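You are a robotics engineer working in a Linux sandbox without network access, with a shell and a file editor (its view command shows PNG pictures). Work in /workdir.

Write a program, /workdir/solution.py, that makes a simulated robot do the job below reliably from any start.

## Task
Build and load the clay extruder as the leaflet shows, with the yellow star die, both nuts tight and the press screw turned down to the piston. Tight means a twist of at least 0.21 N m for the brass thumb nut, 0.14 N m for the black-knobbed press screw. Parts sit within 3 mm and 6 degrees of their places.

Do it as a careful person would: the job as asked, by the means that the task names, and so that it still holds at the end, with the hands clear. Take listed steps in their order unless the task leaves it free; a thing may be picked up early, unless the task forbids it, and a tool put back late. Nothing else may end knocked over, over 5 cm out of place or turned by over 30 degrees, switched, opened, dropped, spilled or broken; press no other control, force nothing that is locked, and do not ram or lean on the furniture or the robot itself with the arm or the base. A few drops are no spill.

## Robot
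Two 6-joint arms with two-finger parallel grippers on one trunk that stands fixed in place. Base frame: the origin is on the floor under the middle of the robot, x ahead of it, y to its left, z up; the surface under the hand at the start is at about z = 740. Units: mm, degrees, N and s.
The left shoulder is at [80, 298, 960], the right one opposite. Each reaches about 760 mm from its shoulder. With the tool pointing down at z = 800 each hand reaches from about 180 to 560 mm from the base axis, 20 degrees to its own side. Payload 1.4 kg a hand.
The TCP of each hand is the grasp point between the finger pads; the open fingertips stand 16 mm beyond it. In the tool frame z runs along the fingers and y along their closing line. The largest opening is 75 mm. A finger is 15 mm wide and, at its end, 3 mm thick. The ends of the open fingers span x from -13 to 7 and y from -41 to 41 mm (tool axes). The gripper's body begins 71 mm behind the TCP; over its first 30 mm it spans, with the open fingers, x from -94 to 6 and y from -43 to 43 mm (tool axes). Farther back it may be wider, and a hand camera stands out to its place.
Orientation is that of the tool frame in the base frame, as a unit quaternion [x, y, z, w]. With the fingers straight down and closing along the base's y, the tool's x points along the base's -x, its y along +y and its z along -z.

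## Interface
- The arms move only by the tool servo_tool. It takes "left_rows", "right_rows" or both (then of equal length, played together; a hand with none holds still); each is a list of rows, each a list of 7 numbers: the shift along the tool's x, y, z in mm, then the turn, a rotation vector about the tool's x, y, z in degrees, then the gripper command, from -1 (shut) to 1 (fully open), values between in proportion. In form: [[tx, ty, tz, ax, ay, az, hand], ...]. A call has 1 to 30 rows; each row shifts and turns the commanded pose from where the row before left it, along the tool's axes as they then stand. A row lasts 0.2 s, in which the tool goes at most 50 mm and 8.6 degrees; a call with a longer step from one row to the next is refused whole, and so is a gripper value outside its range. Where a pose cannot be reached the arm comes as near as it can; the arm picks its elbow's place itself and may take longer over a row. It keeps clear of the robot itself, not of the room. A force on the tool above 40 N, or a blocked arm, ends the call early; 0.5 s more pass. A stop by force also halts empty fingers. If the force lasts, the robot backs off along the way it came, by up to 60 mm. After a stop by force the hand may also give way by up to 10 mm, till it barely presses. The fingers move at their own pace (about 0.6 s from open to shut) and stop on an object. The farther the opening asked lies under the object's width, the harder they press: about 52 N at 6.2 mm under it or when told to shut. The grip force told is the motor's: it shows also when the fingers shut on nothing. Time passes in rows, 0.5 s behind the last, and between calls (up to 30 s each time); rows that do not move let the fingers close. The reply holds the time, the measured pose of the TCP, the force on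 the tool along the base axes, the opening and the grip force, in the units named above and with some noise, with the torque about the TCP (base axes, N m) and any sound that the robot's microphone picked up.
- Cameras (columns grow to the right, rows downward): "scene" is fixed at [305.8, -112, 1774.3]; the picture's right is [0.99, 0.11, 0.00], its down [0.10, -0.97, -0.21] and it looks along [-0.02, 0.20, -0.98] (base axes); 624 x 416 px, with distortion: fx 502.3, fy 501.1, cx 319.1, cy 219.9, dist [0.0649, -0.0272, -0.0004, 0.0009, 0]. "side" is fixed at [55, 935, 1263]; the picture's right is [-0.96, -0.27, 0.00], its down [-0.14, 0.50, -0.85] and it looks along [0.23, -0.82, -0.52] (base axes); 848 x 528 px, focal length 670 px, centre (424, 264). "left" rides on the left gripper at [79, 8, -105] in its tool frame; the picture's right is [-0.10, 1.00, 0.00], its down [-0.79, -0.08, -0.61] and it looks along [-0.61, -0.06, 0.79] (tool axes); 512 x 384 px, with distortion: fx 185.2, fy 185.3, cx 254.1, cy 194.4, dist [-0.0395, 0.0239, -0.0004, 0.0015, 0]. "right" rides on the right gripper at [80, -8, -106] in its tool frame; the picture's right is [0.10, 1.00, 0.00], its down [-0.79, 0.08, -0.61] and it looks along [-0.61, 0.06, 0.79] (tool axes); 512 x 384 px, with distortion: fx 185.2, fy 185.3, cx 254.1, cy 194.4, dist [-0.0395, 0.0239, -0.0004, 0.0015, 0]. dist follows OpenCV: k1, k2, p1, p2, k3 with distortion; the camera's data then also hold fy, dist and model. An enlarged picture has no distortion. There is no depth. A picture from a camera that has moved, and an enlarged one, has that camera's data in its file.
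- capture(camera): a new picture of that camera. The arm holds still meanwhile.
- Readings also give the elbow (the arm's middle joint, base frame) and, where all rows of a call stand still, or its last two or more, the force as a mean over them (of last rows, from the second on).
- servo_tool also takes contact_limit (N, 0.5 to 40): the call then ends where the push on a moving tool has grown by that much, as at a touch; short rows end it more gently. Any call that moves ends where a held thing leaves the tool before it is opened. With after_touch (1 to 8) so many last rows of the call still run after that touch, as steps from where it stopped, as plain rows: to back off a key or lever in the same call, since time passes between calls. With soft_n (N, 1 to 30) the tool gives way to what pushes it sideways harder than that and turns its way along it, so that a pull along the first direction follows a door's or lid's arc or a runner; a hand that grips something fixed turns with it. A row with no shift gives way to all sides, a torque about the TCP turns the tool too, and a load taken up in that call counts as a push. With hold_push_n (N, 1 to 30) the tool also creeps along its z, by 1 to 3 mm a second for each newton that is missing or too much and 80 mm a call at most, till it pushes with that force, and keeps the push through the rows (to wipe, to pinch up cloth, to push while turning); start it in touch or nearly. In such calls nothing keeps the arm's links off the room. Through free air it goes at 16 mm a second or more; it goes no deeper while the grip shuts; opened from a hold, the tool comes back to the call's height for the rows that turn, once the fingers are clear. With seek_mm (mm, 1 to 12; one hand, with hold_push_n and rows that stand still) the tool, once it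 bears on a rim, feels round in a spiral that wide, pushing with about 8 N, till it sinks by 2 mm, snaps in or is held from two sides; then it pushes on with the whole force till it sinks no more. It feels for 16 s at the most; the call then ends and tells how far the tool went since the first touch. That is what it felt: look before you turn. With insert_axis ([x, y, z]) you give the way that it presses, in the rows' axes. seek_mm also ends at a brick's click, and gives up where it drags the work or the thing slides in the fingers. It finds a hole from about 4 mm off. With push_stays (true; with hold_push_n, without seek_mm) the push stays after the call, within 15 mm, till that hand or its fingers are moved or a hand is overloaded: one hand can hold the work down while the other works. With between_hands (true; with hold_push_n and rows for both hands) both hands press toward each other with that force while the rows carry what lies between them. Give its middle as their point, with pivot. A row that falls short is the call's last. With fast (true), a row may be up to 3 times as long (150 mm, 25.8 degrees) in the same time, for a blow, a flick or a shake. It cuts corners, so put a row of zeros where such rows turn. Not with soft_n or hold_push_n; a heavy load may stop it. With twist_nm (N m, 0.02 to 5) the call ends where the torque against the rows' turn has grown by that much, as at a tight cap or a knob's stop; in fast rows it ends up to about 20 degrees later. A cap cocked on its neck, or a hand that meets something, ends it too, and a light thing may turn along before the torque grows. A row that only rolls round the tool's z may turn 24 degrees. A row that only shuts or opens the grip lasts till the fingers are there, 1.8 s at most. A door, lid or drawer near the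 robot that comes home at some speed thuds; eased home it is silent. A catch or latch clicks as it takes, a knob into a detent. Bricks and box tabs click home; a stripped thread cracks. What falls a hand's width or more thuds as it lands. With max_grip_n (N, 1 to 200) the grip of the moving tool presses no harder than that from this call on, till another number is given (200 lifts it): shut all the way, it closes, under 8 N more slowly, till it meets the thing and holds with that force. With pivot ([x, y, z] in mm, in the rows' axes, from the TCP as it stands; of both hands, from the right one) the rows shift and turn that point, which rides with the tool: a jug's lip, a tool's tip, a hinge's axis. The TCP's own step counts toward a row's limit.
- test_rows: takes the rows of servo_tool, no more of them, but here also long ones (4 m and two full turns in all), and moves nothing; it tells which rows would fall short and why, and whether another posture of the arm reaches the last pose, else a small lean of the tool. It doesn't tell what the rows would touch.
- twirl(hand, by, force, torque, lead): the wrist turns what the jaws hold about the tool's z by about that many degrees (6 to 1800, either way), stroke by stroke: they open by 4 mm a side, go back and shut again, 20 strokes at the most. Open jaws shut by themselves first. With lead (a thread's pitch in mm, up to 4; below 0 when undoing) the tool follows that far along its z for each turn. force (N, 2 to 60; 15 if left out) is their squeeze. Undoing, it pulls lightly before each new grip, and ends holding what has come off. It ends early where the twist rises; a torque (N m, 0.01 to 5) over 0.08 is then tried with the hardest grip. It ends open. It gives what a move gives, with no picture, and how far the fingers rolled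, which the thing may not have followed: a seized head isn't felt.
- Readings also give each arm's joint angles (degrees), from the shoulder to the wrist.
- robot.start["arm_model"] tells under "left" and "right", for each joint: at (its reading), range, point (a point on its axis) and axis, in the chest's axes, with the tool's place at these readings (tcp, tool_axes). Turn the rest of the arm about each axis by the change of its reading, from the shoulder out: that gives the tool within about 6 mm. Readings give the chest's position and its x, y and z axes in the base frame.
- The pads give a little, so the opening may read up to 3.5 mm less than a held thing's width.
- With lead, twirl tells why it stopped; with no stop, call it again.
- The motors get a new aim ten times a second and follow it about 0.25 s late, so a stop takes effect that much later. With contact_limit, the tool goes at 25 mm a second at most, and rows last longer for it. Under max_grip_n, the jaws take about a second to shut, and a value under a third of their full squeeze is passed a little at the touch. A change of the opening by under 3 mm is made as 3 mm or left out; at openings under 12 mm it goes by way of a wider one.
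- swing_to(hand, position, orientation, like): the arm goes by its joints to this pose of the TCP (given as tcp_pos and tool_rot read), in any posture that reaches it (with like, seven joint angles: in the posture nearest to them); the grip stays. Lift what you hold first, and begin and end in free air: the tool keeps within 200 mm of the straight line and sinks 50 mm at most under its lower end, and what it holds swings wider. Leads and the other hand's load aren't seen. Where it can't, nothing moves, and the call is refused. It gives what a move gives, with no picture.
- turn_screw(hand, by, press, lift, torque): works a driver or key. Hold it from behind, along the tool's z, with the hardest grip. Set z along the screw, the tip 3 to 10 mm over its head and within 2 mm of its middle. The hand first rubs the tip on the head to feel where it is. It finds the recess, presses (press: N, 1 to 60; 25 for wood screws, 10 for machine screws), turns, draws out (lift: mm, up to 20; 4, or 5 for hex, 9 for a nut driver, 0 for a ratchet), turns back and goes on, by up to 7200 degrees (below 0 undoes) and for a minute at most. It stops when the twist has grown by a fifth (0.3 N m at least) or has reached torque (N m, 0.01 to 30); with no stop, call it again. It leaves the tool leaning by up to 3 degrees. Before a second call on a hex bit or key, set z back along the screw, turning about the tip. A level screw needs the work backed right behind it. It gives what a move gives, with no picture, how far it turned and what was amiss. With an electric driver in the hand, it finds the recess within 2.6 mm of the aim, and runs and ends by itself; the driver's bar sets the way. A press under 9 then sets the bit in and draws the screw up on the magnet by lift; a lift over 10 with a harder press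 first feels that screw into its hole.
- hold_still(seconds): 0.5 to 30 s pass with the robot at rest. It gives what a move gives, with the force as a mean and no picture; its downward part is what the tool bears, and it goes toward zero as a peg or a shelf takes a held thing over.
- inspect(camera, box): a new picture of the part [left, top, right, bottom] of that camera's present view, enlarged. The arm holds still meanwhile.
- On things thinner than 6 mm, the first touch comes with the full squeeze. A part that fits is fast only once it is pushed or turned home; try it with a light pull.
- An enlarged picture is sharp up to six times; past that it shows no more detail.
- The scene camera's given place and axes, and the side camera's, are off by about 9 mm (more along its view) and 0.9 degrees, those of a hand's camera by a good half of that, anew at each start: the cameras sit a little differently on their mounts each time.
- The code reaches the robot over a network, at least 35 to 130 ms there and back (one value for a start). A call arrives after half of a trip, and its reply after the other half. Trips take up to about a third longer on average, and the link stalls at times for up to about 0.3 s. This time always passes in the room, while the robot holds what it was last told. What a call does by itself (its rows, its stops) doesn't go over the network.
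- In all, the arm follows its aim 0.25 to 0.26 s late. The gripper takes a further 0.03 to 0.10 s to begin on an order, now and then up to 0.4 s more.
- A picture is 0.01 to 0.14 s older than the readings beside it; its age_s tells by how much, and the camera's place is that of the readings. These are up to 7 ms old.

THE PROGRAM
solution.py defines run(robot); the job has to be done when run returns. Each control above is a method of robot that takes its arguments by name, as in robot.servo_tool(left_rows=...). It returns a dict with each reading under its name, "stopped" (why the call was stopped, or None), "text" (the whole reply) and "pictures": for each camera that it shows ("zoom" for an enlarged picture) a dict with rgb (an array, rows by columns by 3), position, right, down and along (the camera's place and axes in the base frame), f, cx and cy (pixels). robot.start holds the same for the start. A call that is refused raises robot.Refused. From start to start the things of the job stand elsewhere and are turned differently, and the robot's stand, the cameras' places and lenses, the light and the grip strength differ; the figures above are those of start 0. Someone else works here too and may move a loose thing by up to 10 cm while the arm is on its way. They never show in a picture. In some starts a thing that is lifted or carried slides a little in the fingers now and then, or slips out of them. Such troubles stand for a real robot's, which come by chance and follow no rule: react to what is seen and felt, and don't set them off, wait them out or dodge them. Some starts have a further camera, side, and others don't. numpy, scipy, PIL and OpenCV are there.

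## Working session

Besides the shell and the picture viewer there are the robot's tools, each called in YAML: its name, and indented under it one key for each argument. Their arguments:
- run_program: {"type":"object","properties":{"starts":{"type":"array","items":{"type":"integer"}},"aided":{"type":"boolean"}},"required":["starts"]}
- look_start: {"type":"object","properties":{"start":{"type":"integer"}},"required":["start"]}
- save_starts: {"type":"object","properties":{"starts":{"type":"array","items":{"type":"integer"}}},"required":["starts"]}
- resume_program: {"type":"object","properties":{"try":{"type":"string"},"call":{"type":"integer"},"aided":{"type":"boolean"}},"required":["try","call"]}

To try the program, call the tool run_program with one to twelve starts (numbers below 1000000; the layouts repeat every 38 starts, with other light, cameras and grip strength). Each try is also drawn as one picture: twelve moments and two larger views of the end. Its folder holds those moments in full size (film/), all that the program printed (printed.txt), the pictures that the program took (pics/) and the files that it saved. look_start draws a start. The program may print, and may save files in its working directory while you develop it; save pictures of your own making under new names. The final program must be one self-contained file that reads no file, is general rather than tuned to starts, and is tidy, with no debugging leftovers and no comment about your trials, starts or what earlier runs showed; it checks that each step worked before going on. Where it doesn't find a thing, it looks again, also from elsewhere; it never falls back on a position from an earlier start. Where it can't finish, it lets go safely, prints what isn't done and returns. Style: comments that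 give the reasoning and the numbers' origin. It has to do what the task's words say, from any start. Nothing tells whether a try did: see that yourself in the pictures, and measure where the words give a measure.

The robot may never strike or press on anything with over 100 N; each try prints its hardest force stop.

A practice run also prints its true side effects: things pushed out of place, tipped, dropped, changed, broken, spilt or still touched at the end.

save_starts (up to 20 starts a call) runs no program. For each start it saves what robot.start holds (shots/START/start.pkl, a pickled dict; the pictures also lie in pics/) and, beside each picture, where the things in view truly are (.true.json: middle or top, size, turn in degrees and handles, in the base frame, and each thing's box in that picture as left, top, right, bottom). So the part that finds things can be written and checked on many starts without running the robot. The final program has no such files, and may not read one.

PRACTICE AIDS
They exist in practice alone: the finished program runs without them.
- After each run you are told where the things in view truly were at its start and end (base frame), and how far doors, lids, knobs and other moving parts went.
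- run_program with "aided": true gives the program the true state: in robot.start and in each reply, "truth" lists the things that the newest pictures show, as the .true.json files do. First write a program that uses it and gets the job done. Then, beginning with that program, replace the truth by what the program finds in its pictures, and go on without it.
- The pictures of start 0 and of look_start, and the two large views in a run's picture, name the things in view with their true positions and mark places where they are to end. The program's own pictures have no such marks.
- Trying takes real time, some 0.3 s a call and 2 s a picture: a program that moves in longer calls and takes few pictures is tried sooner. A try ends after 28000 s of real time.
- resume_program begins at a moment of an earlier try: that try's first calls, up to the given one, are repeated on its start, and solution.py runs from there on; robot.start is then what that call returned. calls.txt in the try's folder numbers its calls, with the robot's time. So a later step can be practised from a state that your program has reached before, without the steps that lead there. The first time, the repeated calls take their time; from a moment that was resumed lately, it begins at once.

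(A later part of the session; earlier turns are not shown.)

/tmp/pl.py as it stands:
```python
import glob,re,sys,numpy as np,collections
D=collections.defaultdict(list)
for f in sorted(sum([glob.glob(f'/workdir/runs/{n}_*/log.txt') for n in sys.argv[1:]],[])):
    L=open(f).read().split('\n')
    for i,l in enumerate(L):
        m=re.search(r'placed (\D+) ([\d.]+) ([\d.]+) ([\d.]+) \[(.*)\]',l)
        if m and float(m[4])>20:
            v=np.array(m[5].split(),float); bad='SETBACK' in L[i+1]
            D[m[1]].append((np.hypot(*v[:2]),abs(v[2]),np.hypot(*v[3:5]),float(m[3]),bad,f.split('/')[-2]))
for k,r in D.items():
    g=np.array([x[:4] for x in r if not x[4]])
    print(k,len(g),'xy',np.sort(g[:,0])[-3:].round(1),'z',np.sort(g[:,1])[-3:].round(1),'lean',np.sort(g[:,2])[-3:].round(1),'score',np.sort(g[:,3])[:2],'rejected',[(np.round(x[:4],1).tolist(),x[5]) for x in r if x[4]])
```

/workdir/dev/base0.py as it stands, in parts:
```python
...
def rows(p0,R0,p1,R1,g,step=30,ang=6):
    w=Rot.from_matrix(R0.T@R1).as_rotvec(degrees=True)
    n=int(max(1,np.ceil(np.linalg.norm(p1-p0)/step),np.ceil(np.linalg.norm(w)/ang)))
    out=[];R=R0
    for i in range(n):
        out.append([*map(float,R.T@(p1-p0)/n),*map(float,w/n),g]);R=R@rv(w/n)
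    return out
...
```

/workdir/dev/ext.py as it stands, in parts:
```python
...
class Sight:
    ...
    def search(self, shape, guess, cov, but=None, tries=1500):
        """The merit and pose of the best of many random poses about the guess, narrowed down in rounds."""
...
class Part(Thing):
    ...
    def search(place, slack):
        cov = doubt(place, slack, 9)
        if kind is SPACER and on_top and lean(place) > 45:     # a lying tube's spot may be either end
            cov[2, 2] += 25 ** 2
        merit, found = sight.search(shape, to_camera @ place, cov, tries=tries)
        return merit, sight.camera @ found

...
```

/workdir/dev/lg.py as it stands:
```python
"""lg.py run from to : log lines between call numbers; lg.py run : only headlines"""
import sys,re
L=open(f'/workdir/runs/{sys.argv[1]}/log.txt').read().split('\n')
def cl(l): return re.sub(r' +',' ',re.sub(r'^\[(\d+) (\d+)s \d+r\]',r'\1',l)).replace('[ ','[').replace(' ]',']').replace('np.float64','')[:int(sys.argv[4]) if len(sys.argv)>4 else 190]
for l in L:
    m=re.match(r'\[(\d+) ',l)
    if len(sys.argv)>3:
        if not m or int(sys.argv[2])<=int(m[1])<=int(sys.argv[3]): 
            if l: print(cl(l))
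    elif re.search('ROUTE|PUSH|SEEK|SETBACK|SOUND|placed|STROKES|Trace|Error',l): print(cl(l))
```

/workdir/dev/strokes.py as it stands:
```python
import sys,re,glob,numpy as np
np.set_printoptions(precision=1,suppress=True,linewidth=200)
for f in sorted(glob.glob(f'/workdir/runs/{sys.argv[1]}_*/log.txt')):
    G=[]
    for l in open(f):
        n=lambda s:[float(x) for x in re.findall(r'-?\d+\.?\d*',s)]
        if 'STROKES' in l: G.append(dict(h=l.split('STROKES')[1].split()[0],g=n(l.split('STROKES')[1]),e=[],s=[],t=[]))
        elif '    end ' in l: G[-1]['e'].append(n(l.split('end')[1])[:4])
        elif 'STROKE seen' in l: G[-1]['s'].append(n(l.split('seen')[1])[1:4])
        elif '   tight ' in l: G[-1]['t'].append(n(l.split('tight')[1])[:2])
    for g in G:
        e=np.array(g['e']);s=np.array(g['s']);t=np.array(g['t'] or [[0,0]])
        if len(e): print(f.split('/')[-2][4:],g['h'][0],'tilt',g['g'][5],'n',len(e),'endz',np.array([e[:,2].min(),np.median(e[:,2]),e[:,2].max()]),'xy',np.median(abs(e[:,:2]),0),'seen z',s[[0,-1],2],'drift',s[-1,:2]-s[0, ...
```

run_program:
  starts: [21,59,7,14,52,90,25,63]
  aided: true

```text
start 21: the program ran to its end; ended at 248 s after 170 calls; force stops 0; side effects: none; picture: runs/051_start21/film.png
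truly, at the start (base frame, mm): white catch tile middle [363.0, 111.0, 758.0], turned 180.0 degrees; silver die holder middle [453.0, 269.0, 758.0], turned -170.0 degrees; yellow star die middle [388.0, -55.0, 758.0], turned -90.0 degrees; aluminium barrel middle [493.0, 185.0, 782.0], turned -90.0 degrees; terracotta clay slug middle [387.0, 353.0, 772.0], turned -104.0 degrees; black piston middle [498.0, 414.0, 758.0], turned 9.0 degrees; steel spacer tube middle [588.0, 180.0, 789.0], turned -90.0 degrees; steel spacer tube middle [588.0, 250.0, 789.0], turned -90.0 degrees; red yoke middle [480.0, -151.0, 759.0], turned -81.0 degrees; brass thumb nut middle [351.0, -243.0, 759.0], turned 126.0 degrees; brass thumb nut middle [385.0, -355.0, 759.0], turned 174.0 degrees; black-knobbed press screw middle [608.0, -141.0, 767.0], turned -36.0 degrees; blue coil die middle [388.0, 25.0, 758.0], turned -90.0 degrees; green strip die middle [388.0, -135.0, 758.0], turned -90.0 degrees; extruder parts board middle [488.0, 20.0, 761.0], turned -90.0 degrees; red extruder stand middle [533.0, 20.0, 827.0], turned -90.0 degrees
truly, at the end (base frame, mm): white catch tile middle [533.0, 20.0, 767.0], turned 180.0 degrees; silver die holder middle [453.0, 269.0, 758.0], turned -170.0 degrees; yellow star die middle [388.0, -55.0, 758.0], turned -90.0 degrees; aluminium barrel middle [493.0, 185.0, 782.0], turned -90.0 degrees; terracotta clay slug middle [387.0, 353.0, 772.0], turned -104.0 degrees; black piston middle [498.0, 415.0, 758.0], turned 9.0 degrees; steel spacer tube middle [588.0, 180.0, 789.0], turned -90.0 degrees; steel spacer tube middle [588.0, 250.0, 789.0], turned -90.0 degrees; red yoke middle [480.0, -151.0, 759.0], turned -81.0 degrees; brass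 thumb nut middle [351.0, -243.0, 759.0], turned 126.0 degrees; brass thumb nut middle [385.0, -355.0, 759.0], turned 174.0 degrees; black-knobbed press screw middle [383.0, -276.0, 767.0], turned -14.0 degrees
screw [-134. -275.   24.] (np.float64(2.7), np.int64(44), True) 2
Not done: die holder, yellow star die, barrel, clay slug, piston, spacer, spacer, yoke, thumb nut, thumb nut, press screw

start 59: the program ran to its end; ended at 205 s after 169 calls; force stops 0; side effects: none; picture: runs/051_start59/film.png
truly, at the start (base frame, mm): white catch tile middle [363.0, 111.0, 758.0], turned 180.0 degrees; silver die holder middle [453.0, 269.0, 758.0], turned -170.0 degrees; yellow star die middle [388.0, -55.0, 758.0], turned -90.0 degrees; aluminium barrel middle [493.0, 185.0, 782.0], turned -90.0 degrees; terracotta clay slug middle [387.0, 353.0, 772.0], turned -104.0 degrees; black piston middle [498.0, 414.0, 758.0], turned 9.0 degrees; steel spacer tube middle [588.0, 180.0, 789.0], turned -90.0 degrees; steel spacer tube middle [588.0, 250.0, 789.0], turned -90.0 degrees; red yoke middle [480.0, -151.0, 759.0], turned -81.0 degrees; brass thumb nut middle [351.0, -243.0, 759.0], turned 126.0 degrees; brass thumb nut middle [385.0, -355.0, 759.0], turned 174.0 degrees; black-knobbed press screw middle [608.0, -141.0, 767.0], turned -36.0 degrees; blue coil die middle [388.0, 25.0, 758.0], turned -90.0 degrees; green strip die middle [388.0, -135.0, 758.0], turned -90.0 degrees; extruder parts board middle [488.0, 20.0, 761.0], turned -90.0 degrees; red extruder stand middle [533.0, 20.0, 827.0], turned -90.0 degrees
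truly, at the end (base frame, mm): white catch tile middle [534.0, 20.0, 767.0], turned 180.0 degrees; silver die holder middle [453.0, 269.0, 758.0], turned -170.0 degrees; yellow star die middle [388.0, -55.0, 758.0], turned -90.0 degrees; aluminium barrel middle [493.0, 185.0, 782.0], turned -90.0 degrees; terracotta clay slug middle [387.0, 353.0, 772.0], turned -104.0 degrees; black piston middle [498.0, 414.0, 758.0], turned 9.0 degrees; steel spacer tube middle [588.0, 180.0, 789.0], turned -90.0 degrees; steel spacer tube middle [588.0, 250.0, 789.0], turned -90.0 degrees; red yoke middle [480.0, -151.0, 759.0], turned -81.0 degrees; brass thumb nut middle [351.0, -243.0, 759.0], turned 126.0 degrees; brass thumb nut middle [385.0, -355.0, 759.0], turned 174.0 degrees; black-knobbed press screw middle [615.0, -131.0, 767.0], turned 16.0 degrees
screw [  69. -127.   23.] (np.float64(2.1), np.int64(44), False) 1
Not done: die holder, yellow star die, barrel, clay slug, piston, spacer, spacer, yoke, thumb nut, thumb nut, press screw

start 7: the program ran to its end; ended at 201 s after 150 calls; force stops 0; side effects: none; picture: runs/051_start7/film.png
truly, at the start (base frame, mm): white catch tile middle [393.0, 155.0, 758.0], turned -90.0 degrees; silver die holder middle [398.0, 327.0, 758.0], turned -111.0 degrees; yellow star die middle [388.0, -5.0, 758.0], turned -90.0 degrees; aluminium barrel middle [520.0, 246.0, 782.0], turned 107.0 degrees; terracotta clay slug middle [387.0, 492.0, 759.0], turned 4.0 degrees; black piston middle [615.0, 406.0, 764.0], turned -115.0 degrees; steel spacer tube middle [588.0, 230.0, 789.0], turned -90.0 degrees; steel spacer tube middle [588.0, 300.0, 789.0], turned -90.0 degrees; red yoke middle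 [453.0, -150.0, 759.0], turned 87.0 degrees; brass thumb nut middle [388.0, -170.0, 759.0], turned -90.0 degrees; brass thumb nut middle [545.0, -250.0, 759.0], turned -36.0 degrees; black-knobbed press screw middle [631.0, -141.0, 767.0], turned 92.0 degrees; green strip die middle [388.0, -85.0, 758.0], turned -90.0 degrees
truly, at the end (base frame, mm): white catch tile middle [533.0, 70.0, 767.0], turned -90.0 degrees; silver die holder middle [398.0, 327.0, 758.0], turned -111.0 degrees; yellow star die middle [388.0, -5.0, 758.0], turned -90.0 degrees; aluminium barrel middle [520.0, 246.0, 782.0], turned 106.0 degrees; terracotta clay slug middle [387.0, 492.0, 759.0], turned 4.0 degrees; black piston middle [615.0, 406.0, 764.0], turned -115.0 degrees; steel spacer tube middle [588.0, 230.0, 789.0], turned -90.0 degrees; steel spacer tube middle [588.0, 300.0, 789.0], turned -90.0 degrees; red yoke middle [453.0, -150.0, 759.0], turned 87.0 degrees; brass thumb nut middle [388.0, -170.0, 759.0], turned -90.0 degrees; brass thumb nut middle [545.0, -250.0, 759.0], turned -36.0 degrees; black-knobbed press screw middle [520.0, -177.0, 767.0], turned 31.0 degrees
screw [ -13. -275.   22.] (np.float64(4.1), np.int64(44), True) 1
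Not done: die holder, yellow star die, barrel, clay slug, piston, spacer, spacer, yoke, thumb nut, thumb nut, press screw

start 14: the program ran to its end; ended at 245 s after 189 calls; force stops 0; side effects: none; picture: runs/051_start14/film.png
truly, at the start (base frame, mm): white catch tile middle [407.0, 223.0, 758.0], turned -37.0 degrees; silver die holder middle [396.0, 386.0, 758.0], turned 105.0 degrees; yellow star die middle [424.0, 34.0, 758.0], turned -144.0 degrees; aluminium barrel middle [493.0, 285.0, 782.0], turned -90.0 degrees; terracotta clay slug middle [486.0, 546.0, 759.0], turned -175.0 degrees; black piston middle [664.0, 388.0, 752.0], turned -65.0 degrees; steel spacer tube middle [588.0, 280.0, 789.0], turned -90.0 degrees; steel spacer tube middle [588.0, 350.0, 789.0], turned -90.0 degrees; red yoke middle [473.0, -95.0, 759.0], turned -90.0 degrees; brass thumb nut middle [556.0, -156.0, 759.0], turned 55.0 degrees; brass thumb nut middle [421.0, -175.0, 759.0], turned 5.0 degrees; black-knobbed press screw middle [689.0, -94.0, 755.0], turned -100.0 degrees; green strip die middle [388.0, -35.0, 758.0], turned -90.0 degrees; blue coil die middle [388.0, 125.0, 758.0], turned -90.0 degrees; extruder parts board middle [488.0, 120.0, 761.0], turned -90.0 degrees; red extruder stand middle [533.0, 120.0, 827.0], turned -90.0 degrees
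truly, at the end (base frame, mm): white catch tile middle [533.0, 120.0, 767.0], turned -1.0 degrees; silver die holder middle [396.0, 386.0, 758.0], turned 105.0 degrees; yellow star die middle [424.0, 34.0, 758.0], turned -144.0 degrees; aluminium barrel middle [493.0, 285.0, 782.0], turned -90.0 degrees; terracotta clay slug middle [486.0, 546.0, 759.0], turned -175.0 degrees; black piston middle [664.0, 388.0, 752.0], turned -65.0 degrees; steel spacer tube middle [588.0, 280.0, 789.0], turned -90.0 degrees; steel spacer tube middle [588.0, 350.0, 789.0], turned -90.0 degrees; red yoke middle [473.0, -95.0, 759.0], turned -90.0 degrees; brass thumb nut middle [556.0, -156.0, 759.0], turned 55.0 degrees; brass thumb nut middle [421.0, -175.0, 759.0], turned 5.0 degrees; black-knobbed press screw middle [388.0, -125.0, 767.0], turned -35.0 degrees
Setback with the white tile: the fingers missed the press screw.
screw [-126. -226.   22.] (np.float64(3.7), np.int64(44), True) 2
Not done: die holder, yellow star die, barrel, clay slug, piston, spacer, spacer, yoke, thumb nut, thumb nut, press screw

start 52: the program ran to its end; ended at 209 s after 157 calls; force stops 0; side effects: none; picture: runs/051_start52/film.png
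truly, at the start (base frame, mm): white catch tile middle [407.0, 223.0, 758.0], turned -37.0 degrees; silver die holder middle [396.0, 386.0, 758.0], turned 105.0 degrees; yellow star die middle [424.0, 34.0, 758.0], turned -144.0 degrees; aluminium barrel middle [493.0, 285.0, 782.0], turned -90.0 degrees; terracotta clay slug middle [486.0, 546.0, 759.0], turned -175.0 degrees; black piston middle [664.0, 388.0, 752.0], turned -65.0 degrees; steel spacer tube middle [588.0, 280.0, 789.0], turned -90.0 degrees; steel spacer tube middle [588.0, 350.0, 789.0], turned -90.0 degrees; red yoke middle [473.0, -95.0, 759.0], turned -90.0 degrees; brass thumb nut middle [556.0, -156.0, 759.0], turned 55.0 degrees; brass thumb nut middle [421.0, -175.0, 759.0], turned 5.0 degrees; black-knobbed press screw middle [689.0, -95.0, 755.0], turned -100.0 degrees; blue coil die middle [388.0, 125.0, 758.0], turned -90.0 degrees; extruder parts board middle [488.0, 120.0, 761.0], turned -90.0 degrees; red extruder stand middle [533.0, 120.0, 827.0], turned -90.0 degrees; green strip die middle [388.0, -35.0, 758.0], turned -90.0 degrees
truly, at the end (base frame, mm): white catch tile middle [533.0, 121.0, 767.0], turned 0.0 degrees; silver die holder middle [396.0, 386.0, 758.0], turned 105.0 degrees; yellow star die middle [424.0, 34.0, 758.0], turned -144.0 degrees; aluminium barrel middle [493.0, 285.0, 782.0], turned -90.0 degrees; terracotta clay slug middle [486.0, 546.0, 759.0], turned -175.0 degrees; black piston middle [664.0, 388.0, 752.0], turned -65.0 degrees; steel spacer tube middle [588.0, 280.0, 789.0], turned -90.0 degrees; steel spacer tube middle [588.0, 350.0, 789.0], turned -90.0 degrees; red yoke middle [473.0, -95.0, 759.0], turned -90.0 degrees; brass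 thumb nut middle [556.0, -156.0, 759.0], turned 55.0 degrees; brass thumb nut middle [421.0, -175.0, 759.0], turned 5.0 degrees; black-knobbed press screw middle [391.0, -116.0, 767.0], turned -43.0 degrees
screw [-123. -217.   22.] (np.float64(4.1), np.int64(44), True) 2
Not done: die holder, yellow star die, barrel, clay slug, piston, spacer, spacer, yoke, thumb nut, thumb nut, press screw

start 90: the program ran to its end; ended at 187 s after 147 calls; force stops 0; side effects: none; picture: runs/051_start90/film.png
truly, at the start (base frame, mm): white catch tile middle [407.0, 223.0, 758.0], turned -37.0 degrees; silver die holder middle [396.0, 386.0, 758.0], turned 105.0 degrees; yellow star die middle [424.0, 34.0, 758.0], turned -144.0 degrees; aluminium barrel middle [493.0, 285.0, 782.0], turned -90.0 degrees; terracotta clay slug middle [486.0, 546.0, 759.0], turned -175.0 degrees; black piston middle [664.0, 388.0, 752.0], turned -65.0 degrees; steel spacer tube middle [588.0, 280.0, 789.0], turned -90.0 degrees; steel spacer tube middle [588.0, 350.0, 789.0], turned -90.0 degrees; red yoke middle [473.0, -95.0, 759.0], turned -90.0 degrees; brass thumb nut middle [556.0, -156.0, 759.0], turned 55.0 degrees; brass thumb nut middle [421.0, -175.0, 759.0], turned 5.0 degrees; black-knobbed press screw middle [689.0, -94.0, 755.0], turned -100.0 degrees; green strip die middle [388.0, -35.0, 758.0], turned -90.0 degrees; blue coil die middle [388.0, 125.0, 758.0], turned -90.0 degrees; extruder parts board middle [488.0, 120.0, 761.0], turned -90.0 degrees; red extruder stand middle [533.0, 120.0, 827.0], turned -90.0 degrees
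truly, at the end (base frame, mm): white catch tile middle [533.0, 120.0, 767.0], turned 0.0 degrees; silver die holder middle [396.0, 386.0, 758.0], turned 105.0 degrees; yellow star die middle [424.0, 34.0, 758.0], turned -144.0 degrees; aluminium barrel middle [493.0, 285.0, 782.0], turned -90.0 degrees; terracotta clay slug middle [486.0, 546.0, 759.0], turned -175.0 degrees; black piston middle [664.0, 388.0, 752.0], turned -65.0 degrees; steel spacer tube middle [588.0, 280.0, 789.0], turned -90.0 degrees; steel spacer tube middle [588.0, 350.0, 789.0], turned -90.0 degrees; red yoke middle [473.0, -95.0, 759.0], turned -90.0 degrees; brass thumb nut middle [556.0, -156.0, 759.0], turned 55.0 degrees; brass thumb nut middle [421.0, -175.0, 759.0], turned 5.0 degrees; black-knobbed press screw middle [392.0, -129.0, 767.0], turned -42.0 degrees
screw [-121. -232.   22.] (np.float64(3.7), np.int64(44), True) 1
Not done: die holder, yellow star die, barrel, clay slug, piston, spacer, spacer, yoke, thumb nut, thumb nut, press screw

start 25: the program ran to its end; ended at 285 s after 187 calls; force stops 0; side effects: none; picture: runs/051_start25/film.png
truly, at the start (base frame, mm): white catch tile middle [374.0, 157.0, 758.0], turned -3.0 degrees; silver die holder middle [348.0, 290.0, 758.0], turned -90.0 degrees; yellow star die middle [309.0, -20.0, 758.0], turned -92.0 degrees; aluminium barrel middle [481.0, 244.0, 782.0], turned -163.0 degrees; terracotta clay slug middle [351.0, 399.0, 772.0], turned -10.0 degrees; black piston middle [482.0, 355.0, 764.0], turned 17.0 degrees; steel spacer tube middle [538.0, 230.0, 789.0], turned -90.0 degrees; steel spacer tube middle [538.0, 300.0, 789.0], turned -90.0 degrees; red yoke middle [423.0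, -145.0, 759.0], turned -90.0 degrees; brass thumb nut middle [307.0, -186.0, 759.0], turned 156.0 degrees; brass thumb nut middle [486.0, -217.0, 759.0], turned 148.0 degrees; black-knobbed press screw middle [585.0, 21.0, 760.0], turned 176.0 degrees; green strip die middle [338.0, -85.0, 758.0], turned -90.0 degrees; blue coil die middle [338.0, 75.0, 758.0], turned -90.0 degrees; extruder parts board middle [438.0, 70.0, 761.0], turned -90.0 degrees; red extruder stand middle [483.0, 70.0, 827.0], turned -90.0 degrees
truly, at the end (base frame, mm): white catch tile middle [483.0, 70.0, 767.0], turned 0.0 degrees; silver die holder middle [348.0, 290.0, 758.0], turned -90.0 degrees; yellow star die middle [309.0, -20.0, 758.0], turned -92.0 degrees; aluminium barrel middle [481.0, 244.0, 782.0], turned -163.0 degrees; terracotta clay slug middle [351.0, 399.0, 772.0], turned -10.0 degrees; black piston middle [482.0, 355.0, 764.0], turned 17.0 degrees; steel spacer tube middle [538.0, 230.0, 789.0], turned -90.0 degrees; steel spacer tube middle [538.0, 300.0, 789.0], turned -90.0 degrees; red yoke middle [423.0, -145.0, 759.0], turned -90.0 degrees; brass thumb nut middle [307.0, -186.0, 759.0], turned 156.0 degrees; brass thumb nut middle [486.0, -217.0, 759.0], turned 148.0 degrees; black-knobbed press screw middle [339.0, -225.0, 767.0], turned 58.0 degrees
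screw [-126. -275.   23.] (np.float64(2.9), np.int64(44), True) 2
Not done: die holder, yellow star die, barrel, clay slug, piston, spacer, spacer, yoke, thumb nut, thumb nut, press screw

start 63: the program ran to its end; ended at 196 s after 147 calls; force stops 0; side effects: none; picture: runs/051_start63/film.png
truly, at the start (base frame, mm): white catch tile middle [374.0, 157.0, 758.0], turned -3.0 degrees; silver die holder middle [348.0, 290.0, 758.0], turned -90.0 degrees; yellow star die middle [309.0, -20.0, 758.0], turned -92.0 degrees; aluminium barrel middle [481.0, 244.0, 782.0], turned -163.0 degrees; terracotta clay slug middle [351.0, 399.0, 772.0], turned -10.0 degrees; black piston middle [482.0, 355.0, 764.0], turned 17.0 degrees; steel spacer tube middle [538.0, 230.0, 789.0], turned -90.0 degrees; steel spacer tube middle [538.0, 300.0, 789.0], turned -90.0 degrees; red yoke middle [423.0, -145.0, 759.0], turned -90.0 degrees; brass thumb nut middle [307.0, -186.0, 759.0], turned 156.0 degrees; brass thumb nut middle [486.0, -217.0, 759.0], turned 148.0 degrees; black-knobbed press screw middle [585.0, 21.0, 760.0], turned 176.0 degrees; green strip die middle [338.0, -85.0, 758.0], turned -90.0 degrees; blue coil die middle [338.0, 75.0, 758.0], turned -90.0 degrees; extruder parts board middle [438.0, 70.0, 761.0], turned -90.0 degrees; red extruder stand middle [483.0, 70.0, 827.0], turned -90.0 degrees
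truly, at the end (base frame, mm): white catch tile middle [483.0, 70.0, 767.0], turned 0.0 degrees; silver die holder middle [348.0, 290.0, 758.0], turned -90.0 degrees; yellow star die middle [309.0, -20.0, 758.0], turned -92.0 degrees; aluminium barrel middle [481.0, 244.0, 782.0], turned -163.0 degrees; terracotta clay slug middle [351.0, 399.0, 772.0], turned -10.0 degrees; black piston middle [482.0, 355.0, 764.0], turned 17.0 degrees; steel spacer tube middle [538.0, 230.0, 789.0], turned -90.0 degrees; steel spacer tube middle [538.0, 300.0, 789.0], turned -90.0 degrees; red yoke middle [423.0, -145.0, 759.0], turned -90.0 degrees; brass thumb nut middle [307.0, -186.0, 759.0], turned 156.0 degrees; brass thumb nut middle [486.0, -217.0, 759.0], turned 148.0 degrees; black-knobbed press screw middle [352.0, -176.0, 767.0], turned 163.0 degrees
screw [-136. -274.   23.] (np.float64(3.4), np.int64(44), True) 1
Not done: die holder, yellow star die, barrel, clay slug, piston, spacer, spacer, yoke, thumb nut, thumb nut, press screw
```

```bash
cd /workdir; for f in runs/051_start*/log.txt; do echo "== ${f:5:13}"; grep "PUSH\|ROUTE press\|measure press\|gripped\|  hand \|SETBACK\|ROUTE white\|screw.*array" $f | sed -E "s/(SURVEY).*('press screw', [^)]*\), [0-9]*).*/\1 \2/" | sed '/ROUTE white/,$d' | cut -c1-150; done
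```

```text
== 051_start14/l
[15 8s 35r] SURVEY 'press screw', array([ 130., -193.,   -8.]), 74
[76 98s 117r] ROUTE press screw right 7.73 19 [  0.   23.1  62.5 -90.   -0.    0. ] [-131.14 -231.15   43.73] False
[78 106s 124r]   measure press screw 0.6 160.6 [1.65 0.11 1.77] 74.37
[91 120s 134r]   gripped 19 13.9 [ 0.05 -0.23  2.82  0.19 -0.86 -0.11]
[92 121s 135r] SETBACK the fingers missed the press screw
[106 132s 151r] SURVEY 'press screw', array([ 150., -174.,   -8.]), 74
[106 132s 152r] ROUTE press screw right 11.91 19 [  0.   23.1  62.5 -90.   -0.    0. ] [-131.14 -231.15   43.73] False
[108 143s 162r]   measure press screw 0.62 161.5 [2.05 0.4  2.69] 73.86
[116 152s 172r]   gripped 19 18.1 [-0.72 -0.99  1.46  0.2  -0.49 -0.01]
[121 164s 193r]   hand 18.1 0.52 0.52 [-0.81 -0.42  0.14 -0.17  2.8  -0.33] choice 0 [0.52, 0.52] foot [ 0.74 -0.34 -0.04]
== 051_start21/l
[15 8s 41r] SURVEY 'press screw', array([ 102., -184.,    6.]), 76
[69 96s 139r] PUSH press screw [  74.73 -162.17   15.  ] [  27.62 -172.58   57.26 -130.16] 47.71 -1.59
[95 136s 190r] SURVEY 'press screw', array([ 119., -175.,   -8.]), 62
[95 136s 192r] ROUTE press screw right 1.35 44 [ -9.91   0.    66.79   0.   -82.5    0.  ] [-125.63 -275.64   32.26] False
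[97 150s 205r]   measure press screw 0.54 151.8 [1.14 1.8  0.18] 64.11
[104 160s 236r]   gripped 44 43.2 [ 0.19 -0.46 -0.79  0.03 -0.07 -0.04]
[109 170s 252r]   hand 43.2 0.27 0.41 [ 3.01 -3.13  1.89 -4.24 -6.95 -2.46] choice 1 [0.27, 0.34, 0.41] foot [ 0.34 -4.26  9.68]
[111 173s 256r]   hand 43.2 0.3 0.37 [ 3.42 -2.99  1.47 -3.78 -7.72 -3.16] choice 2 [0.3, 0.33, 0.37] foot [ 0.37 -5.03 10.13]
== 051_start25/l
[15 8s 46r] SURVEY 'press screw', array([ 66., -45.,   5.]), 86
[66 102s 140r] PUSH press screw [101.99 -47.66   7.6 ] [ 136.71  -13.28  114.   -105.01] 23.07 -1.0
[94 146s 219r] SURVEY 'press screw', array([  54., -115.,    8.]), 88
[94 146s 221r] ROUTE press screw right 1.83 11 [  -8.66    0.     35.49   -0.   -120.     -0.  ] [-146.63 -296.67   22.34] False
[96 171s 241r]   measure press screw 0.52 153.7 [ 1.6   2.1  -0.46] 89.27
[105 181s 249r]   gripped 11 10.3 [ 0.09 -0.03  1.14  0.44 -0.29 -0.32]
[110 190s 263r]   hand 10.3 0.45 0.45 [  0.58   5.01   1.16  24.19   0.98 -12.52] choice 0 [0.45, 0.44, 0.45] foot [ 0.    1.38 -0.24]
== 051_start52/l
[15 7s 42r] SURVEY 'press screw', array([ 124., -194.,    5.]), 89
[78 100s 134r] ROUTE press screw right 2.33 11 [  -9.66    0.     30.9    -0.   -105.     -0.  ] [-149.94 -249.98   22.02] False
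[80 108s 144r]   measure press screw 0.57 158.8 [7.46 2.48 4.57] 73.86
[80 108s 145r] ROUTE press screw right 6.9 19 [  0.   23.1  62.5 -90.   -0.    0. ] [-131.14 -231.15   43.73] False
[82 114s 150r]   measure press screw 0.58 166.0 [-0.5   3.31  0.46] 74.22
[89 123s 156r]   gripped 19 16.8 [ 0.63 -1.67  0.74  0.16 -0.27  0.12]
[94 134s 172r]   hand 16.0 0.22 0.25 [  9.29   0.08   1.74  -0.02 -22.79   0.04] choice 0 [0.22, 0.23, 0.25] foot [-0.03  0.09  0.05]
== 051_start59/l
[15 8s 39r] SURVEY 'press screw', array([ 104., -184.,    5.]), 75
[82 94s 135r] PUSH press screw [  74.61 -165.59   14.44] [  28.62 -180.1    54.39 -135.45] 47.73 -1.79
[110 134s 190r] SURVEY 'press screw', array([  97., -183.,    6.]), 75
== 051_start63/l
[15 8s 30r] SURVEY 'press screw', array([ 67., -43.,   6.]), 86
[66 88s 106r] ROUTE press screw left 1.64 44 [  -9.24    0.     61.66   -0.   -112.5    -0.  ] [-124.99 -269.35   30.21] False
[68 96s 114r]   measure press screw 0.55 162.1 [ 0.26 -5.44 -0.01] 86.27
[80 110s 125r]   gripped 44 42.6 [ 1.56  1.06  1.2   0.8   0.61 -0.57]
[86 122s 142r]   hand 42.6 0.5 0.51 [-0.81  0.47 -1.25  0.35  0.14 -0.27] choice 0 [0.5, 0.51] foot [-0.84  0.27 -1.4 ]
== 051_start7/lo
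[15 7s 38r] SURVEY 'press screw', array([  92., -177.,    5.]), 74
[66 94s 116r] ROUTE press screw right 2.0 44 [ -9.66   0.    68.07   0.   -75.     0.  ] [ -10.   -275.39   32.41] False
[68 101s 123r]   measure press screw 0.56 137.8 [ 5.85 -1.09 -0.4 ] 67.07
[77 112s 134r]   gripped 44 42.5 [ 0.23  1.11  1.36 -0.47 -0.29  0.11]
[83 121s 152r]   hand 42.5 0.39 0.48 [-0.64 -0.03 -2.86  1.22  7.85  1.65] choice 1 [0.39, 0.48] foot [  2.66   1.33 -11.77]
[85 123s 156r]   hand 42.5 0.41 0.5 [-0.58 -0.22 -3.    1.    7.83  1.95] choice 2 [0.41, 0.5, 0.49] foot [  2.7    1.57 -11.87]
== 051_start90/l
[15 8s 27r] SURVEY 'press screw', array([ 129., -194.,   -7.]), 75
[69 82s 103r] ROUTE press screw right 7.04 19 [  0.   23.1  62.5 -90.   -0.    0. ] [-131.14 -231.15   43.73] False
[71 90s 110r]   measure press screw 0.59 159.8 [2.09 4.53 1.51] 74.28
[78 99s 117r]   gripped 19 18.1 [-1.12 -0.89  0.    0.13 -0.27 -0.05]
[84 111s 133r]   hand 18.1 0.48 0.5 [-5.12 -1.46  0.72  0.23 13.07 -0.4 ] choice 0 [0.48, 0.5] foot [ 0.59 -1.57  0.6 ]
```

```bash
cd /workdir; python3 dev/lg.py 050_start59 855 905 170 | grep -v "change\|drift\|settled" | head -60; python3 dev/lg.py 050_start59 984 1040 170 | grep -v "change\|drift\|settled" | head -50
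```

```text
856 STROKE seen 0.68 [-1.89 1.12 139.11 -0.19 -0.21 19.56] 138.65
858 begin [-0.68 -0.12 -1.25]
860 end [0.15 -0.38 -1.01] -120.35 29.0 False [1.6 0.7 -0.6] [0.14 0.05 0.05]
870 STROKE seen 0.66 [-2.13 1.34 138.78 -0.21 -0.16 19.57] 138.24
872 begin [-1.61 -0.36 -3.43]
874 TEXT stopped in row 3 (right hand): the torque grew by the amount asked; the commanded pose is now the measured one
874 end [0. -1.42 -4.06] -2.28 35.5 True [-2.9 0.2 0.4] [0.06 0. -0.07]
879 STROKE seen 0.68 [-1.82 1.17 138.56 -0.08 -0.18 19.56] 138.24
879 CHECKPOINT threaded
885 tight -0.07 -1.52 28.5 [4.7 1. 2.2] [0.03 0.21 0.07]
886 tight -0.09 -2.63 28.5 [3.9 -0.4 0.8] [-0.05 0.15 0.04]
887 tight 0.14 -2.68 28.5 [0.6 -0.8 -1.9] [0.01 -0.13 0.07]
888 tight 0.15 -3.83 28.5 [2.3 0. -0.7] [0.01 -0.11 0.09]
889 tight 0.07 -5.06 28.5 [3.6 0.5 1.1] [0.05 -0.05 0.04]
890 tight 0.16 -5.66 28.5 [0. -0.9 -0.5] [0.01 -0.13 0.05]
891 tight 0.11 -6.87 28.5 [3.2 0.5 0.4] [-0.06 0.01 0.05]
892 tight 0.0 -8.33 28.5 [2.6 -0.2 0.5] [-0.03 0.05 0.06]
893 tight 0.04 -9.1 28.5 [4.3 0.6 1.5] [-0.09 0.02 0.04]
894 tight 0.02 -10.22 28.5 [4.4 0. 1.] [-0.08 -0.01 0.1]
895 tight 0.08 -10.95 28.5 [4.9 0.4 0.7] [-0.07 0.01 0.08]
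896 tight 0.05 -12.16 28.5 [2.4 -0.1 1.] [-0.01 -0.11 0.12]
897 tight 0.05 -13.13 28.5 [4.1 0.5 1.9] [-0.13 0.01 0.06]
898 tight 0.03 -14.23 28.5 [3.9 0.7 0.4] [-0.08 0.06 0.03]
899 tight 0.11 -14.84 28.5 [2.6 -0.1 0.5] [-0.04 -0.06 0.07]
900 tight 0.05 -16.14 28.5 [2.9 1.1 0.5] [-0.07 0. 0.02]
901 tight -0.0 -17.36 28.5 [4.6 1.7 1.9] [-0.14 0.03 0.1]
902 tight 0.08 -17.87 28.5 [2.7 0.4 0.8] [-0.04 -0.06 0.08]
903 tight 0.09 -18.86 28.5 [3.3 0.7 1.8] [-0.12 -0.03 0.06]
904 tight 0.04 -20.12 28.5 [2.2 0.1 0.4] [-0.08 -0.05 0.08]
905 tight 0.03 -21.14 28.5 [3.4 0.2 0.5] [0.04 -0.06 0.05]
984 tight 0.14 -99.78 26.9 [2.2 1.1 1.5] [0.02 0.02 0.2]
985 tight 0.16 -100.59 26.9 [-1.1 -2.2 -0.1] [0.21 -0.03 0.15]
986 tight 0.43 -100.61 26.9 [-1.7 -2.8 0.8] [-0.06 0.23 0.14]
987 tight 0.28 -102.27 26.9 [-3.8 -4.3 -0.5] [0.26 -0.02 0.18]
988 tight 0.31 -103.1 26.9 [-0.9 -1.1 0.2] [0.11 0.01 0.2]
990 SETBACK the thumb nut does not get tight
1004 scene stand 0.72 1670.7 [-2.1 -0.42 -0.02 0.03 0.18 -0.49]
1004 SURVEY [('press screw', array([106., -180., 6.]), 73)] 4
1004 STROKES right 6.66 [-6.09 0. 21.29 0. -37.5 0.] 90
1013 STROKE seen 0.64 [0.14 2.38 139.47 -0.26 -0.26 19.53] 138.19
1017 STROKE seen 0.66 [-0.89 3.29 139.6 -0.08 -0.07 19.54] 138.19
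1018 begin [0.48 -0.61 0.12]
1020 end [-0.03 -1.32 -1.39] -0.75 29.0 True [-4.3 -0.4 0.2] [0.01 -0.06 -0.02]
1029 STROKE seen 0.68 [-0.31 3.4 139.22 -0.18 -0.12 19.53] 138.19
1029 CHECKPOINT threaded
1034 tight 0.22 0.12 28.5 [3.2 0.4 -0.7] [0. 0.01 0.13]
1035 tight 0.05 -1.56 28.3 [5.3 0.9 0.5] [-0.01 0.03 0.19]
1036 tight 0.24 -1.75 28.3 [2. 0.6 0.4] [0.05 -0.14 0.08]
1037 tight 0.15 -3.18 28.2 [6.6 1.9 0.6] [0.03 0.08 0.13]
1038 tight 0.13 -4.32 28.0 [3.6 0.4 0.3] [0.02 -0.12 -0.01]
1039 tight 0.09 -5.51 27.8 [6. 1.7 0.1] [0.08 0.02 0.04]
1040 tight 0.05 -6.72 27.7 [3.4 1. -0.4] [0.01 -0.13 -0.02]
```

```bash
cd /workdir; python3 dev/strokes.py 050 | tail -40; python3 /tmp/pl.py 050 | tail -30
```

```text
start121 l tilt -22.5 n 18 endz [-5.6 -1.   2.9] xy [0.5 0.5] seen z [145.6 137.5] drift [-1.2  0.5] tight 17 0.52 -14.0
start121 l tilt -45.0 n 19 endz [-4.1 -1.4  5.1] xy [1.8 2.6] seen z [143.2 136.4] drift [-1.6 -0.8] tight 26 0.59 -23.0
start121 l tilt -45.0 n 18 endz [-5.2 -1.5 -0.3] xy [2.8 4.1] seen z [136.6 126.9] drift [-0.7 -1.7] tight 20 0.46 -18.0
start129 l tilt -7.5 n 19 endz [-2.6 -1.1  0.6] xy [0.6 0.7] seen z [145.5 138. ] drift [0.4 1.7] tight 13 0.5 -10.0
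start129 r tilt -15.0 n 18 endz [-4.5 -1.   3. ] xy [1.4 2.3] seen z [144.7 137.3] drift [ 0.7 -1. ] tight 18 0.48 -15.0
start129 l tilt -22.5 n 18 endz [-4.3 -0.6  3.8] xy [2.7 4.1] seen z [137.9 127.8] drift [-0.5 -0.6] tight 3 0.36 -1.0
start163 l tilt -15.0 n 18 endz [-4.4 -1.8  0.1] xy [0.1 0.6] seen z [145.  137.3] drift [-0.9 -0.6] tight 18 0.52 -15.0
start163 r tilt -37.5 n 18 endz [-5.2 -0.6  1.3] xy [1.8 4. ] seen z [145.6 138.1] drift [-0.8  1. ] tight 19 0.53 -17.0
start163 l tilt -22.5 n 18 endz [-4.  -1.3  3.9] xy [2.2 1.9] seen z [138.1 127.6] drift [-0.9 -1.3] tight 11 0.37 -9.0
start166 l tilt -22.5 n 18 endz [-3.  -0.3  3.5] xy [0.7 0.8] seen z [144.4 138.1] drift [0.2 0.9] tight 16 0.48 -13.0
start166 l tilt -37.5 n 18 endz [-4.2 -1.   1.6] xy [1.8 1.3] seen z [144.3 138.1] drift [-1.5 -1.2] tight 29 0.61 -26.0
start166 l tilt -45.0 n 18 endz [-4.8 -0.6  2.9] xy [2.6 3.5] seen z [136.9 127.6] drift [-0.4 -2.1] tight 15 0.48 -13.0
start23 l tilt -7.5 n 19 endz [-1.2  0.1  2.1] xy [0.4 0.4] seen z [144.9 138.2] drift [0.1 1. ] tight 16 0.48 -13.0
start23 r tilt -15.0 n 18 endz [-3.6 -0.8  0.6] xy [0.8 0.5] seen z [145.4 137.6] drift [ 0.1 -0.9] tight 20 0.51 -17.0
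start23 r tilt -30.0 n 18 endz [-3.5 -0.6 -0.1] xy [3.4 1.7] seen z [138.1 128.6] drift [-0.9  1.4] tight 11 0.37 -9.0
start25 l tilt -15.0 n 18 endz [-3.5 -1.4  1.2] xy [0.5 0.7] seen z [144.8 137.4] drift [-1.1 -0.5] tight 23 0.52 -20.0
start25 l tilt -30.0 n 18 endz [-3.4 -0.4  2.6] xy [0.6 0.8] seen z [144.8 138.4] drift [-1.3 -0.6] tight 17 0.49 -15.0
start25 l tilt -30.0 n 18 endz [-4.2 -1.3  0.8] xy [2.6 3.5] seen z [137.2 127.2] drift [-0.3  0.2] tight 14 0.49 -12.0
start58 l tilt -7.5 n 19 endz [-2.1 -1.   1.2] xy [0.6 1.1] seen z [144.9 137.5] drift [-0.1  1.6] tight 14 0.49 -11.0
start58 l tilt -7.5 n 18 endz [-1.5 -0.5  1. ] xy [0.9 1.3] seen z [145.2 138.2] drift [0.4 1.7] tight 17 0.49 -14.0
start58 l tilt -15.0 n 18 endz [-2.1 -0.8  1.4] xy [1.  1.1] seen z [138.1 127.9] drift [0.4 0.7] tight 7 0.37 -5.0
start59 l tilt -37.5 n 18 endz [-4.5 -0.6  1.8] xy [1.1 1.8] seen z [144.8 137.8] drift [-0.9 -0.9] tight 23 0.49 -21.0
start59 r tilt -37.5 n 18 endz [-4.8 -1.1  6.1] xy [0.8 1. ] seen z [145.9 138.6] drift [-1.7  0.5] tight 104 0.31 -103.0
start59 r tilt -37.5 n 1 endz [-1.4 -1.4 -1.4] xy [0.  1.3] seen z [139.5 139.2] drift [-0.5  1. ] tight 23 0.5 -21.0
start60 l tilt -7.5 n 19 endz [-1.6  0.4  1.9] xy [1.7 2. ] seen z [144.6 138. ] drift [0.7 1.8] tight 17 0.49 -14.0
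start60 r tilt -30.0 n 18 endz [-2.9 -0.4  3.8] xy [2.  1.8] seen z [145.8 138. ] drift [-0.5  0.4] tight 48 0.53 -45.0
start60 l tilt -15.0 n 18 endz [-1.9 -0.6  1.3] xy [1.  1.6] seen z [138.6 127.7] drift [-0.4 -1.9] tight 17 0.48 -14.0
start62 l tilt -7.5 n 18 endz [-3.2 -1.1  0.4] xy [0.7 2.3] seen z [145.1 137.5] drift [-0.  1.] tight 16 0.51 -13.0
start62 l tilt -15.0 n 18 endz [-1.6 -0.3  2.2] xy [0.2 0.8] seen z [144.6 137.9] drift [-0.7 -1. ] tight 14 0.48 -11.0
start62 l tilt -15.0 n 18 endz [-2.9 -1.5  2.3] xy [1.5 1.2] seen z [137.  127.1] drift [-0.5 -0.5] tight 15 0.43 -12.0
start64 l tilt -22.5 n 18 endz [-1.4 -0.   1.1] xy [0.5 1. ] seen z [144.7 138.3] drift [-0.1  0.3] tight 33 0.48 -30.0
start64 r tilt -22.5 n 18 endz [-4.2 -0.1  2.2] xy [1.2 2.5] seen z [145.3 137.5] drift [-1.3  0.3] tight 28 0.52 -25.0
start64 l tilt -37.5 n 18 endz [-7.1  0.   1.2] xy [3.5 5.9] seen z [137.3 127.6] drift [-1.4 -2.8] tight 14 0.37 -12.0
start65 l tilt -22.5 n 18 endz [-2.9  0.3  1.4] xy [0.5 0.7] seen z [145.7 138.5] drift [0.7 0.5] tight 15 0.48 -13.0
start65 r tilt -30.0 n 18 endz [-3.8 -0.9  1.5] xy [0.8 1.4] seen z [145.6 138. ] drift [-1.7  0.6] tight 41 0.49 -38.0
start65 l tilt -45.0 n 18 endz [-5.2 -1.   1.6] xy [1.8 2.9] seen z [136.5 127.3] drift [ 0.3 -2. ] tight 15 0.47 -13.0
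white tile 12 xy [0.7 0.7 0.9] z [0.4 0.6 0.8] lean [0.4 0.5 0.5] score [0.59 0.61] rejected []
die holder 12 xy [0.9 2.  2.1] z [0.4 0.6 1.7] lean [0.7 0.7 0.7] score [0.55 0.57] rejected []
yellow star die 12 xy [0.9 1.2 1.3] z [0.6 0.9 1. ] lean [0.5 0.6 1. ] score [0.6  0.62] rejected []
barrel 12 xy [1.2 1.3 1.4] z [0.8 0.8 1.1] lean [0.4 0.5 0.5] score [0.6  0.62] rejected []
piston 12 xy [1.8 2.  2. ] z [0.6 0.6 1.3] lean [0.7 0.8 0.9] score [0.49 0.5 ] rejected []
spacer 24 xy [1.4 1.7 2.2] z [1.  1.  1.3] lean [0.9 1.  1.2] score [0.52 0.56] rejected []
yoke 12 xy [1.  1.1 2.3] z [0.5 0.5 0.7] lean [1.5 2.1 2.7] score [0.61 0.62] rejected []
thumb nut 24 xy [1.4 1.7 1.7] z [0.8 1.  1.1] lean [0.8 0.9 1.4] score [0.6  0.63] rejected []
press screw 11 xy [1.9 3.  3.2] z [1.  1.3 1.4] lean [1.1 1.1 4.1] score [0.55 0.56] rejected []
clay slug 10 xy [1.1 1.3 1.8] z [0.6 0.7 1.7] lean [1.3 2.7 3.8] score [0.48 0.52] rejected []
```

```bash
cd /workdir; cat > /tmp/tt.py <<'E'
import re,glob,numpy as np
np.set_printoptions(precision=2,suppress=True,linewidth=200)
drops=[];rows=[];W={'n':[],'s':[]}
for f in sorted(glob.glob('runs/04[067]_start*/log.txt')+glob.glob('runs/050_start*/log.txt')):
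    seq=[]
    for l in open(f):
        m=re.search(r'tight (\S+) (\S+) (\S+) \[.*\] \[\s*(\S+)\s+(\S+)\s+(\S+?)\s*\]',l)
        e=re.search(r' end \[.*?\] (\S+) (\S+) (True|False)',l)
        if e: W['n' if float(e[2])<37 else 's'].append(float(e[2]))
        if m: seq.append([float(m[k]) for k in (1,2,3,6)])
        elif seq and 'TEXT' not in l:
            s=np.array(seq); seq=[]
            drops+=list(s[:-1,0]-s[1:,0]); rows.append((f[5:18],s))
drops=np.array(drops); print(len(drops),[(t,int((drops>t).sum())) for t in (.1,.15,.2,.25)])
for k in W: print(k,np.percentile(W[k],[0,.2,1,50,99,99.8,100]))
for kind in 'ns':
    R=[(n,s) for n,s in rows if (s[-1,2]<37)==(kind=='n') and len(s)>2]
    print(kind,len(R),'est last3',np.percentile([s[-3:,0] for n,s in R],[5,50,95],axis=0).T.ravel(),'\n  ft last3',np.percentile([s[-3:,3] for n,s in R],[5,50,95],axis=0).T.ravel(), 'width',np.percentile([s[-1,2] for n,s in R],[0,50,100]))
    for n,s in sorted(R,key=lambda r:r[1][-2,0])[:7]: print('   ',n,len(s),s[-5:,0],s[-5:,3],s[-5:,1],s[-1,2])
E
python3 /tmp/tt.py
```

```text
2725 [(0.1, 60), (0.15, 11), (0.2, 4), (0.25, 0)]
n [26.8  26.8  26.9  28.6  29.1  34.08 36.  ]
s [42.4  42.5  42.6  43.   43.5  43.56 43.7 ]
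n 91 est last3 [0.36 0.44 0.47 0.36 0.45 0.48 0.48 0.5  0.54] 
  ft last3 [0.25 0.38 0.48 0.26 0.39 0.51 0.29 0.41 0.53] width [26.5 27.1 29. ]
    047_start26/l 104 [ 0.05 -0.03  0.05  0.08  0.12] [0.07 0.06 0.04 0.04 0.09] [ -99.5  -100.94 -101.39 -102.27 -103.2 ] 26.9
    047_start26/l 104 [0.23 0.22 0.2  0.26 0.29] [0.13 0.18 0.07 0.22 0.09] [ -99.28 -100.32 -101.31 -102.04 -102.93] 26.9
    050_start59/l 104 [0.14 0.16 0.43 0.28 0.31] [0.2  0.15 0.14 0.18 0.2 ] [ -99.78 -100.59 -100.61 -102.27 -103.1 ] 26.9
    046_start52/l 16 [0.27 0.31 0.44 0.36 0.51] [0.31 0.39 0.36 0.51 0.41] [-10.91 -11.69 -12.14 -13.51 -13.83] 28.8
    046_start87/l 17 [0.26 0.37 0.34 0.36 0.51] [0.25 0.32 0.32 0.33 0.39] [-11.78 -12.2  -13.38 -14.25 -14.59] 26.8
    047_start21/l 19 [0.39 0.36 0.47 0.37 0.5 ] [0.22 0.44 0.23 0.25 0.26] [-13.31 -14.4  -14.91 -16.45 -16.81] 27.2
    050_start25/l 17 [0.32 0.27 0.45 0.39 0.49] [0.4  0.26 0.27 0.26 0.27] [-11.49 -12.7  -12.76 -14.15 -14.65] 29.0
s 40 est last3 [0.11 0.27 0.34 0.24 0.31 0.35 0.36 0.46 0.55] 
  ft last3 [0.22 0.27 0.33 0.23 0.32 0.54 0.25 0.5  0.71] width [42.1 42.6 43. ]
    050_start163/ 11 [0.23 0.26 0.21 0.19 0.37] [0.24 0.31 0.33 0.32 0.54] [-5.83 -6.7  -8.02 -9.03 -8.99] 42.7
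    046_start87/l 16 [0.18 0.2  0.24 0.22 0.4 ] [0.24 0.21 0.33 0.28 0.43] [-11.15 -12.03 -12.85 -13.92 -14.01] 42.4
    040_start45/l 14 [0.16 0.2  0.12 0.24 0.41] [0.26 0.27 0.27 0.3  0.52] [ -9.21 -10.05 -11.42 -11.85 -12.1 ] 42.8
    046_start52/l 14 [0.22 0.14 0.17 0.24 0.39] [0.21 0.19 0.31 0.32 0.48] [ -9.17 -10.44 -11.3  -12.12 -12.51] 42.2
    050_start64/l 14 [0.17 0.22 0.25 0.24 0.37] [0.25 0.24 0.3  0.4  0.45] [ -9.21 -10.01 -10.87 -11.88 -12.23] 42.5
    050_start65/l 15 [0.31 0.22 0.28 0.25 0.47] [0.17 0.32 0.29 0.49 0.5 ] [ -9.99 -11.27 -11.99 -13.07 -13.2 ] 42.7
    047_start128/ 16 [0.13 0.24 0.11 0.26 0.45] [0.25 0.26 0.26 0.42 0.7 ] [-11.21 -11.78 -13.29 -13.66 -13.98] 42.6
```

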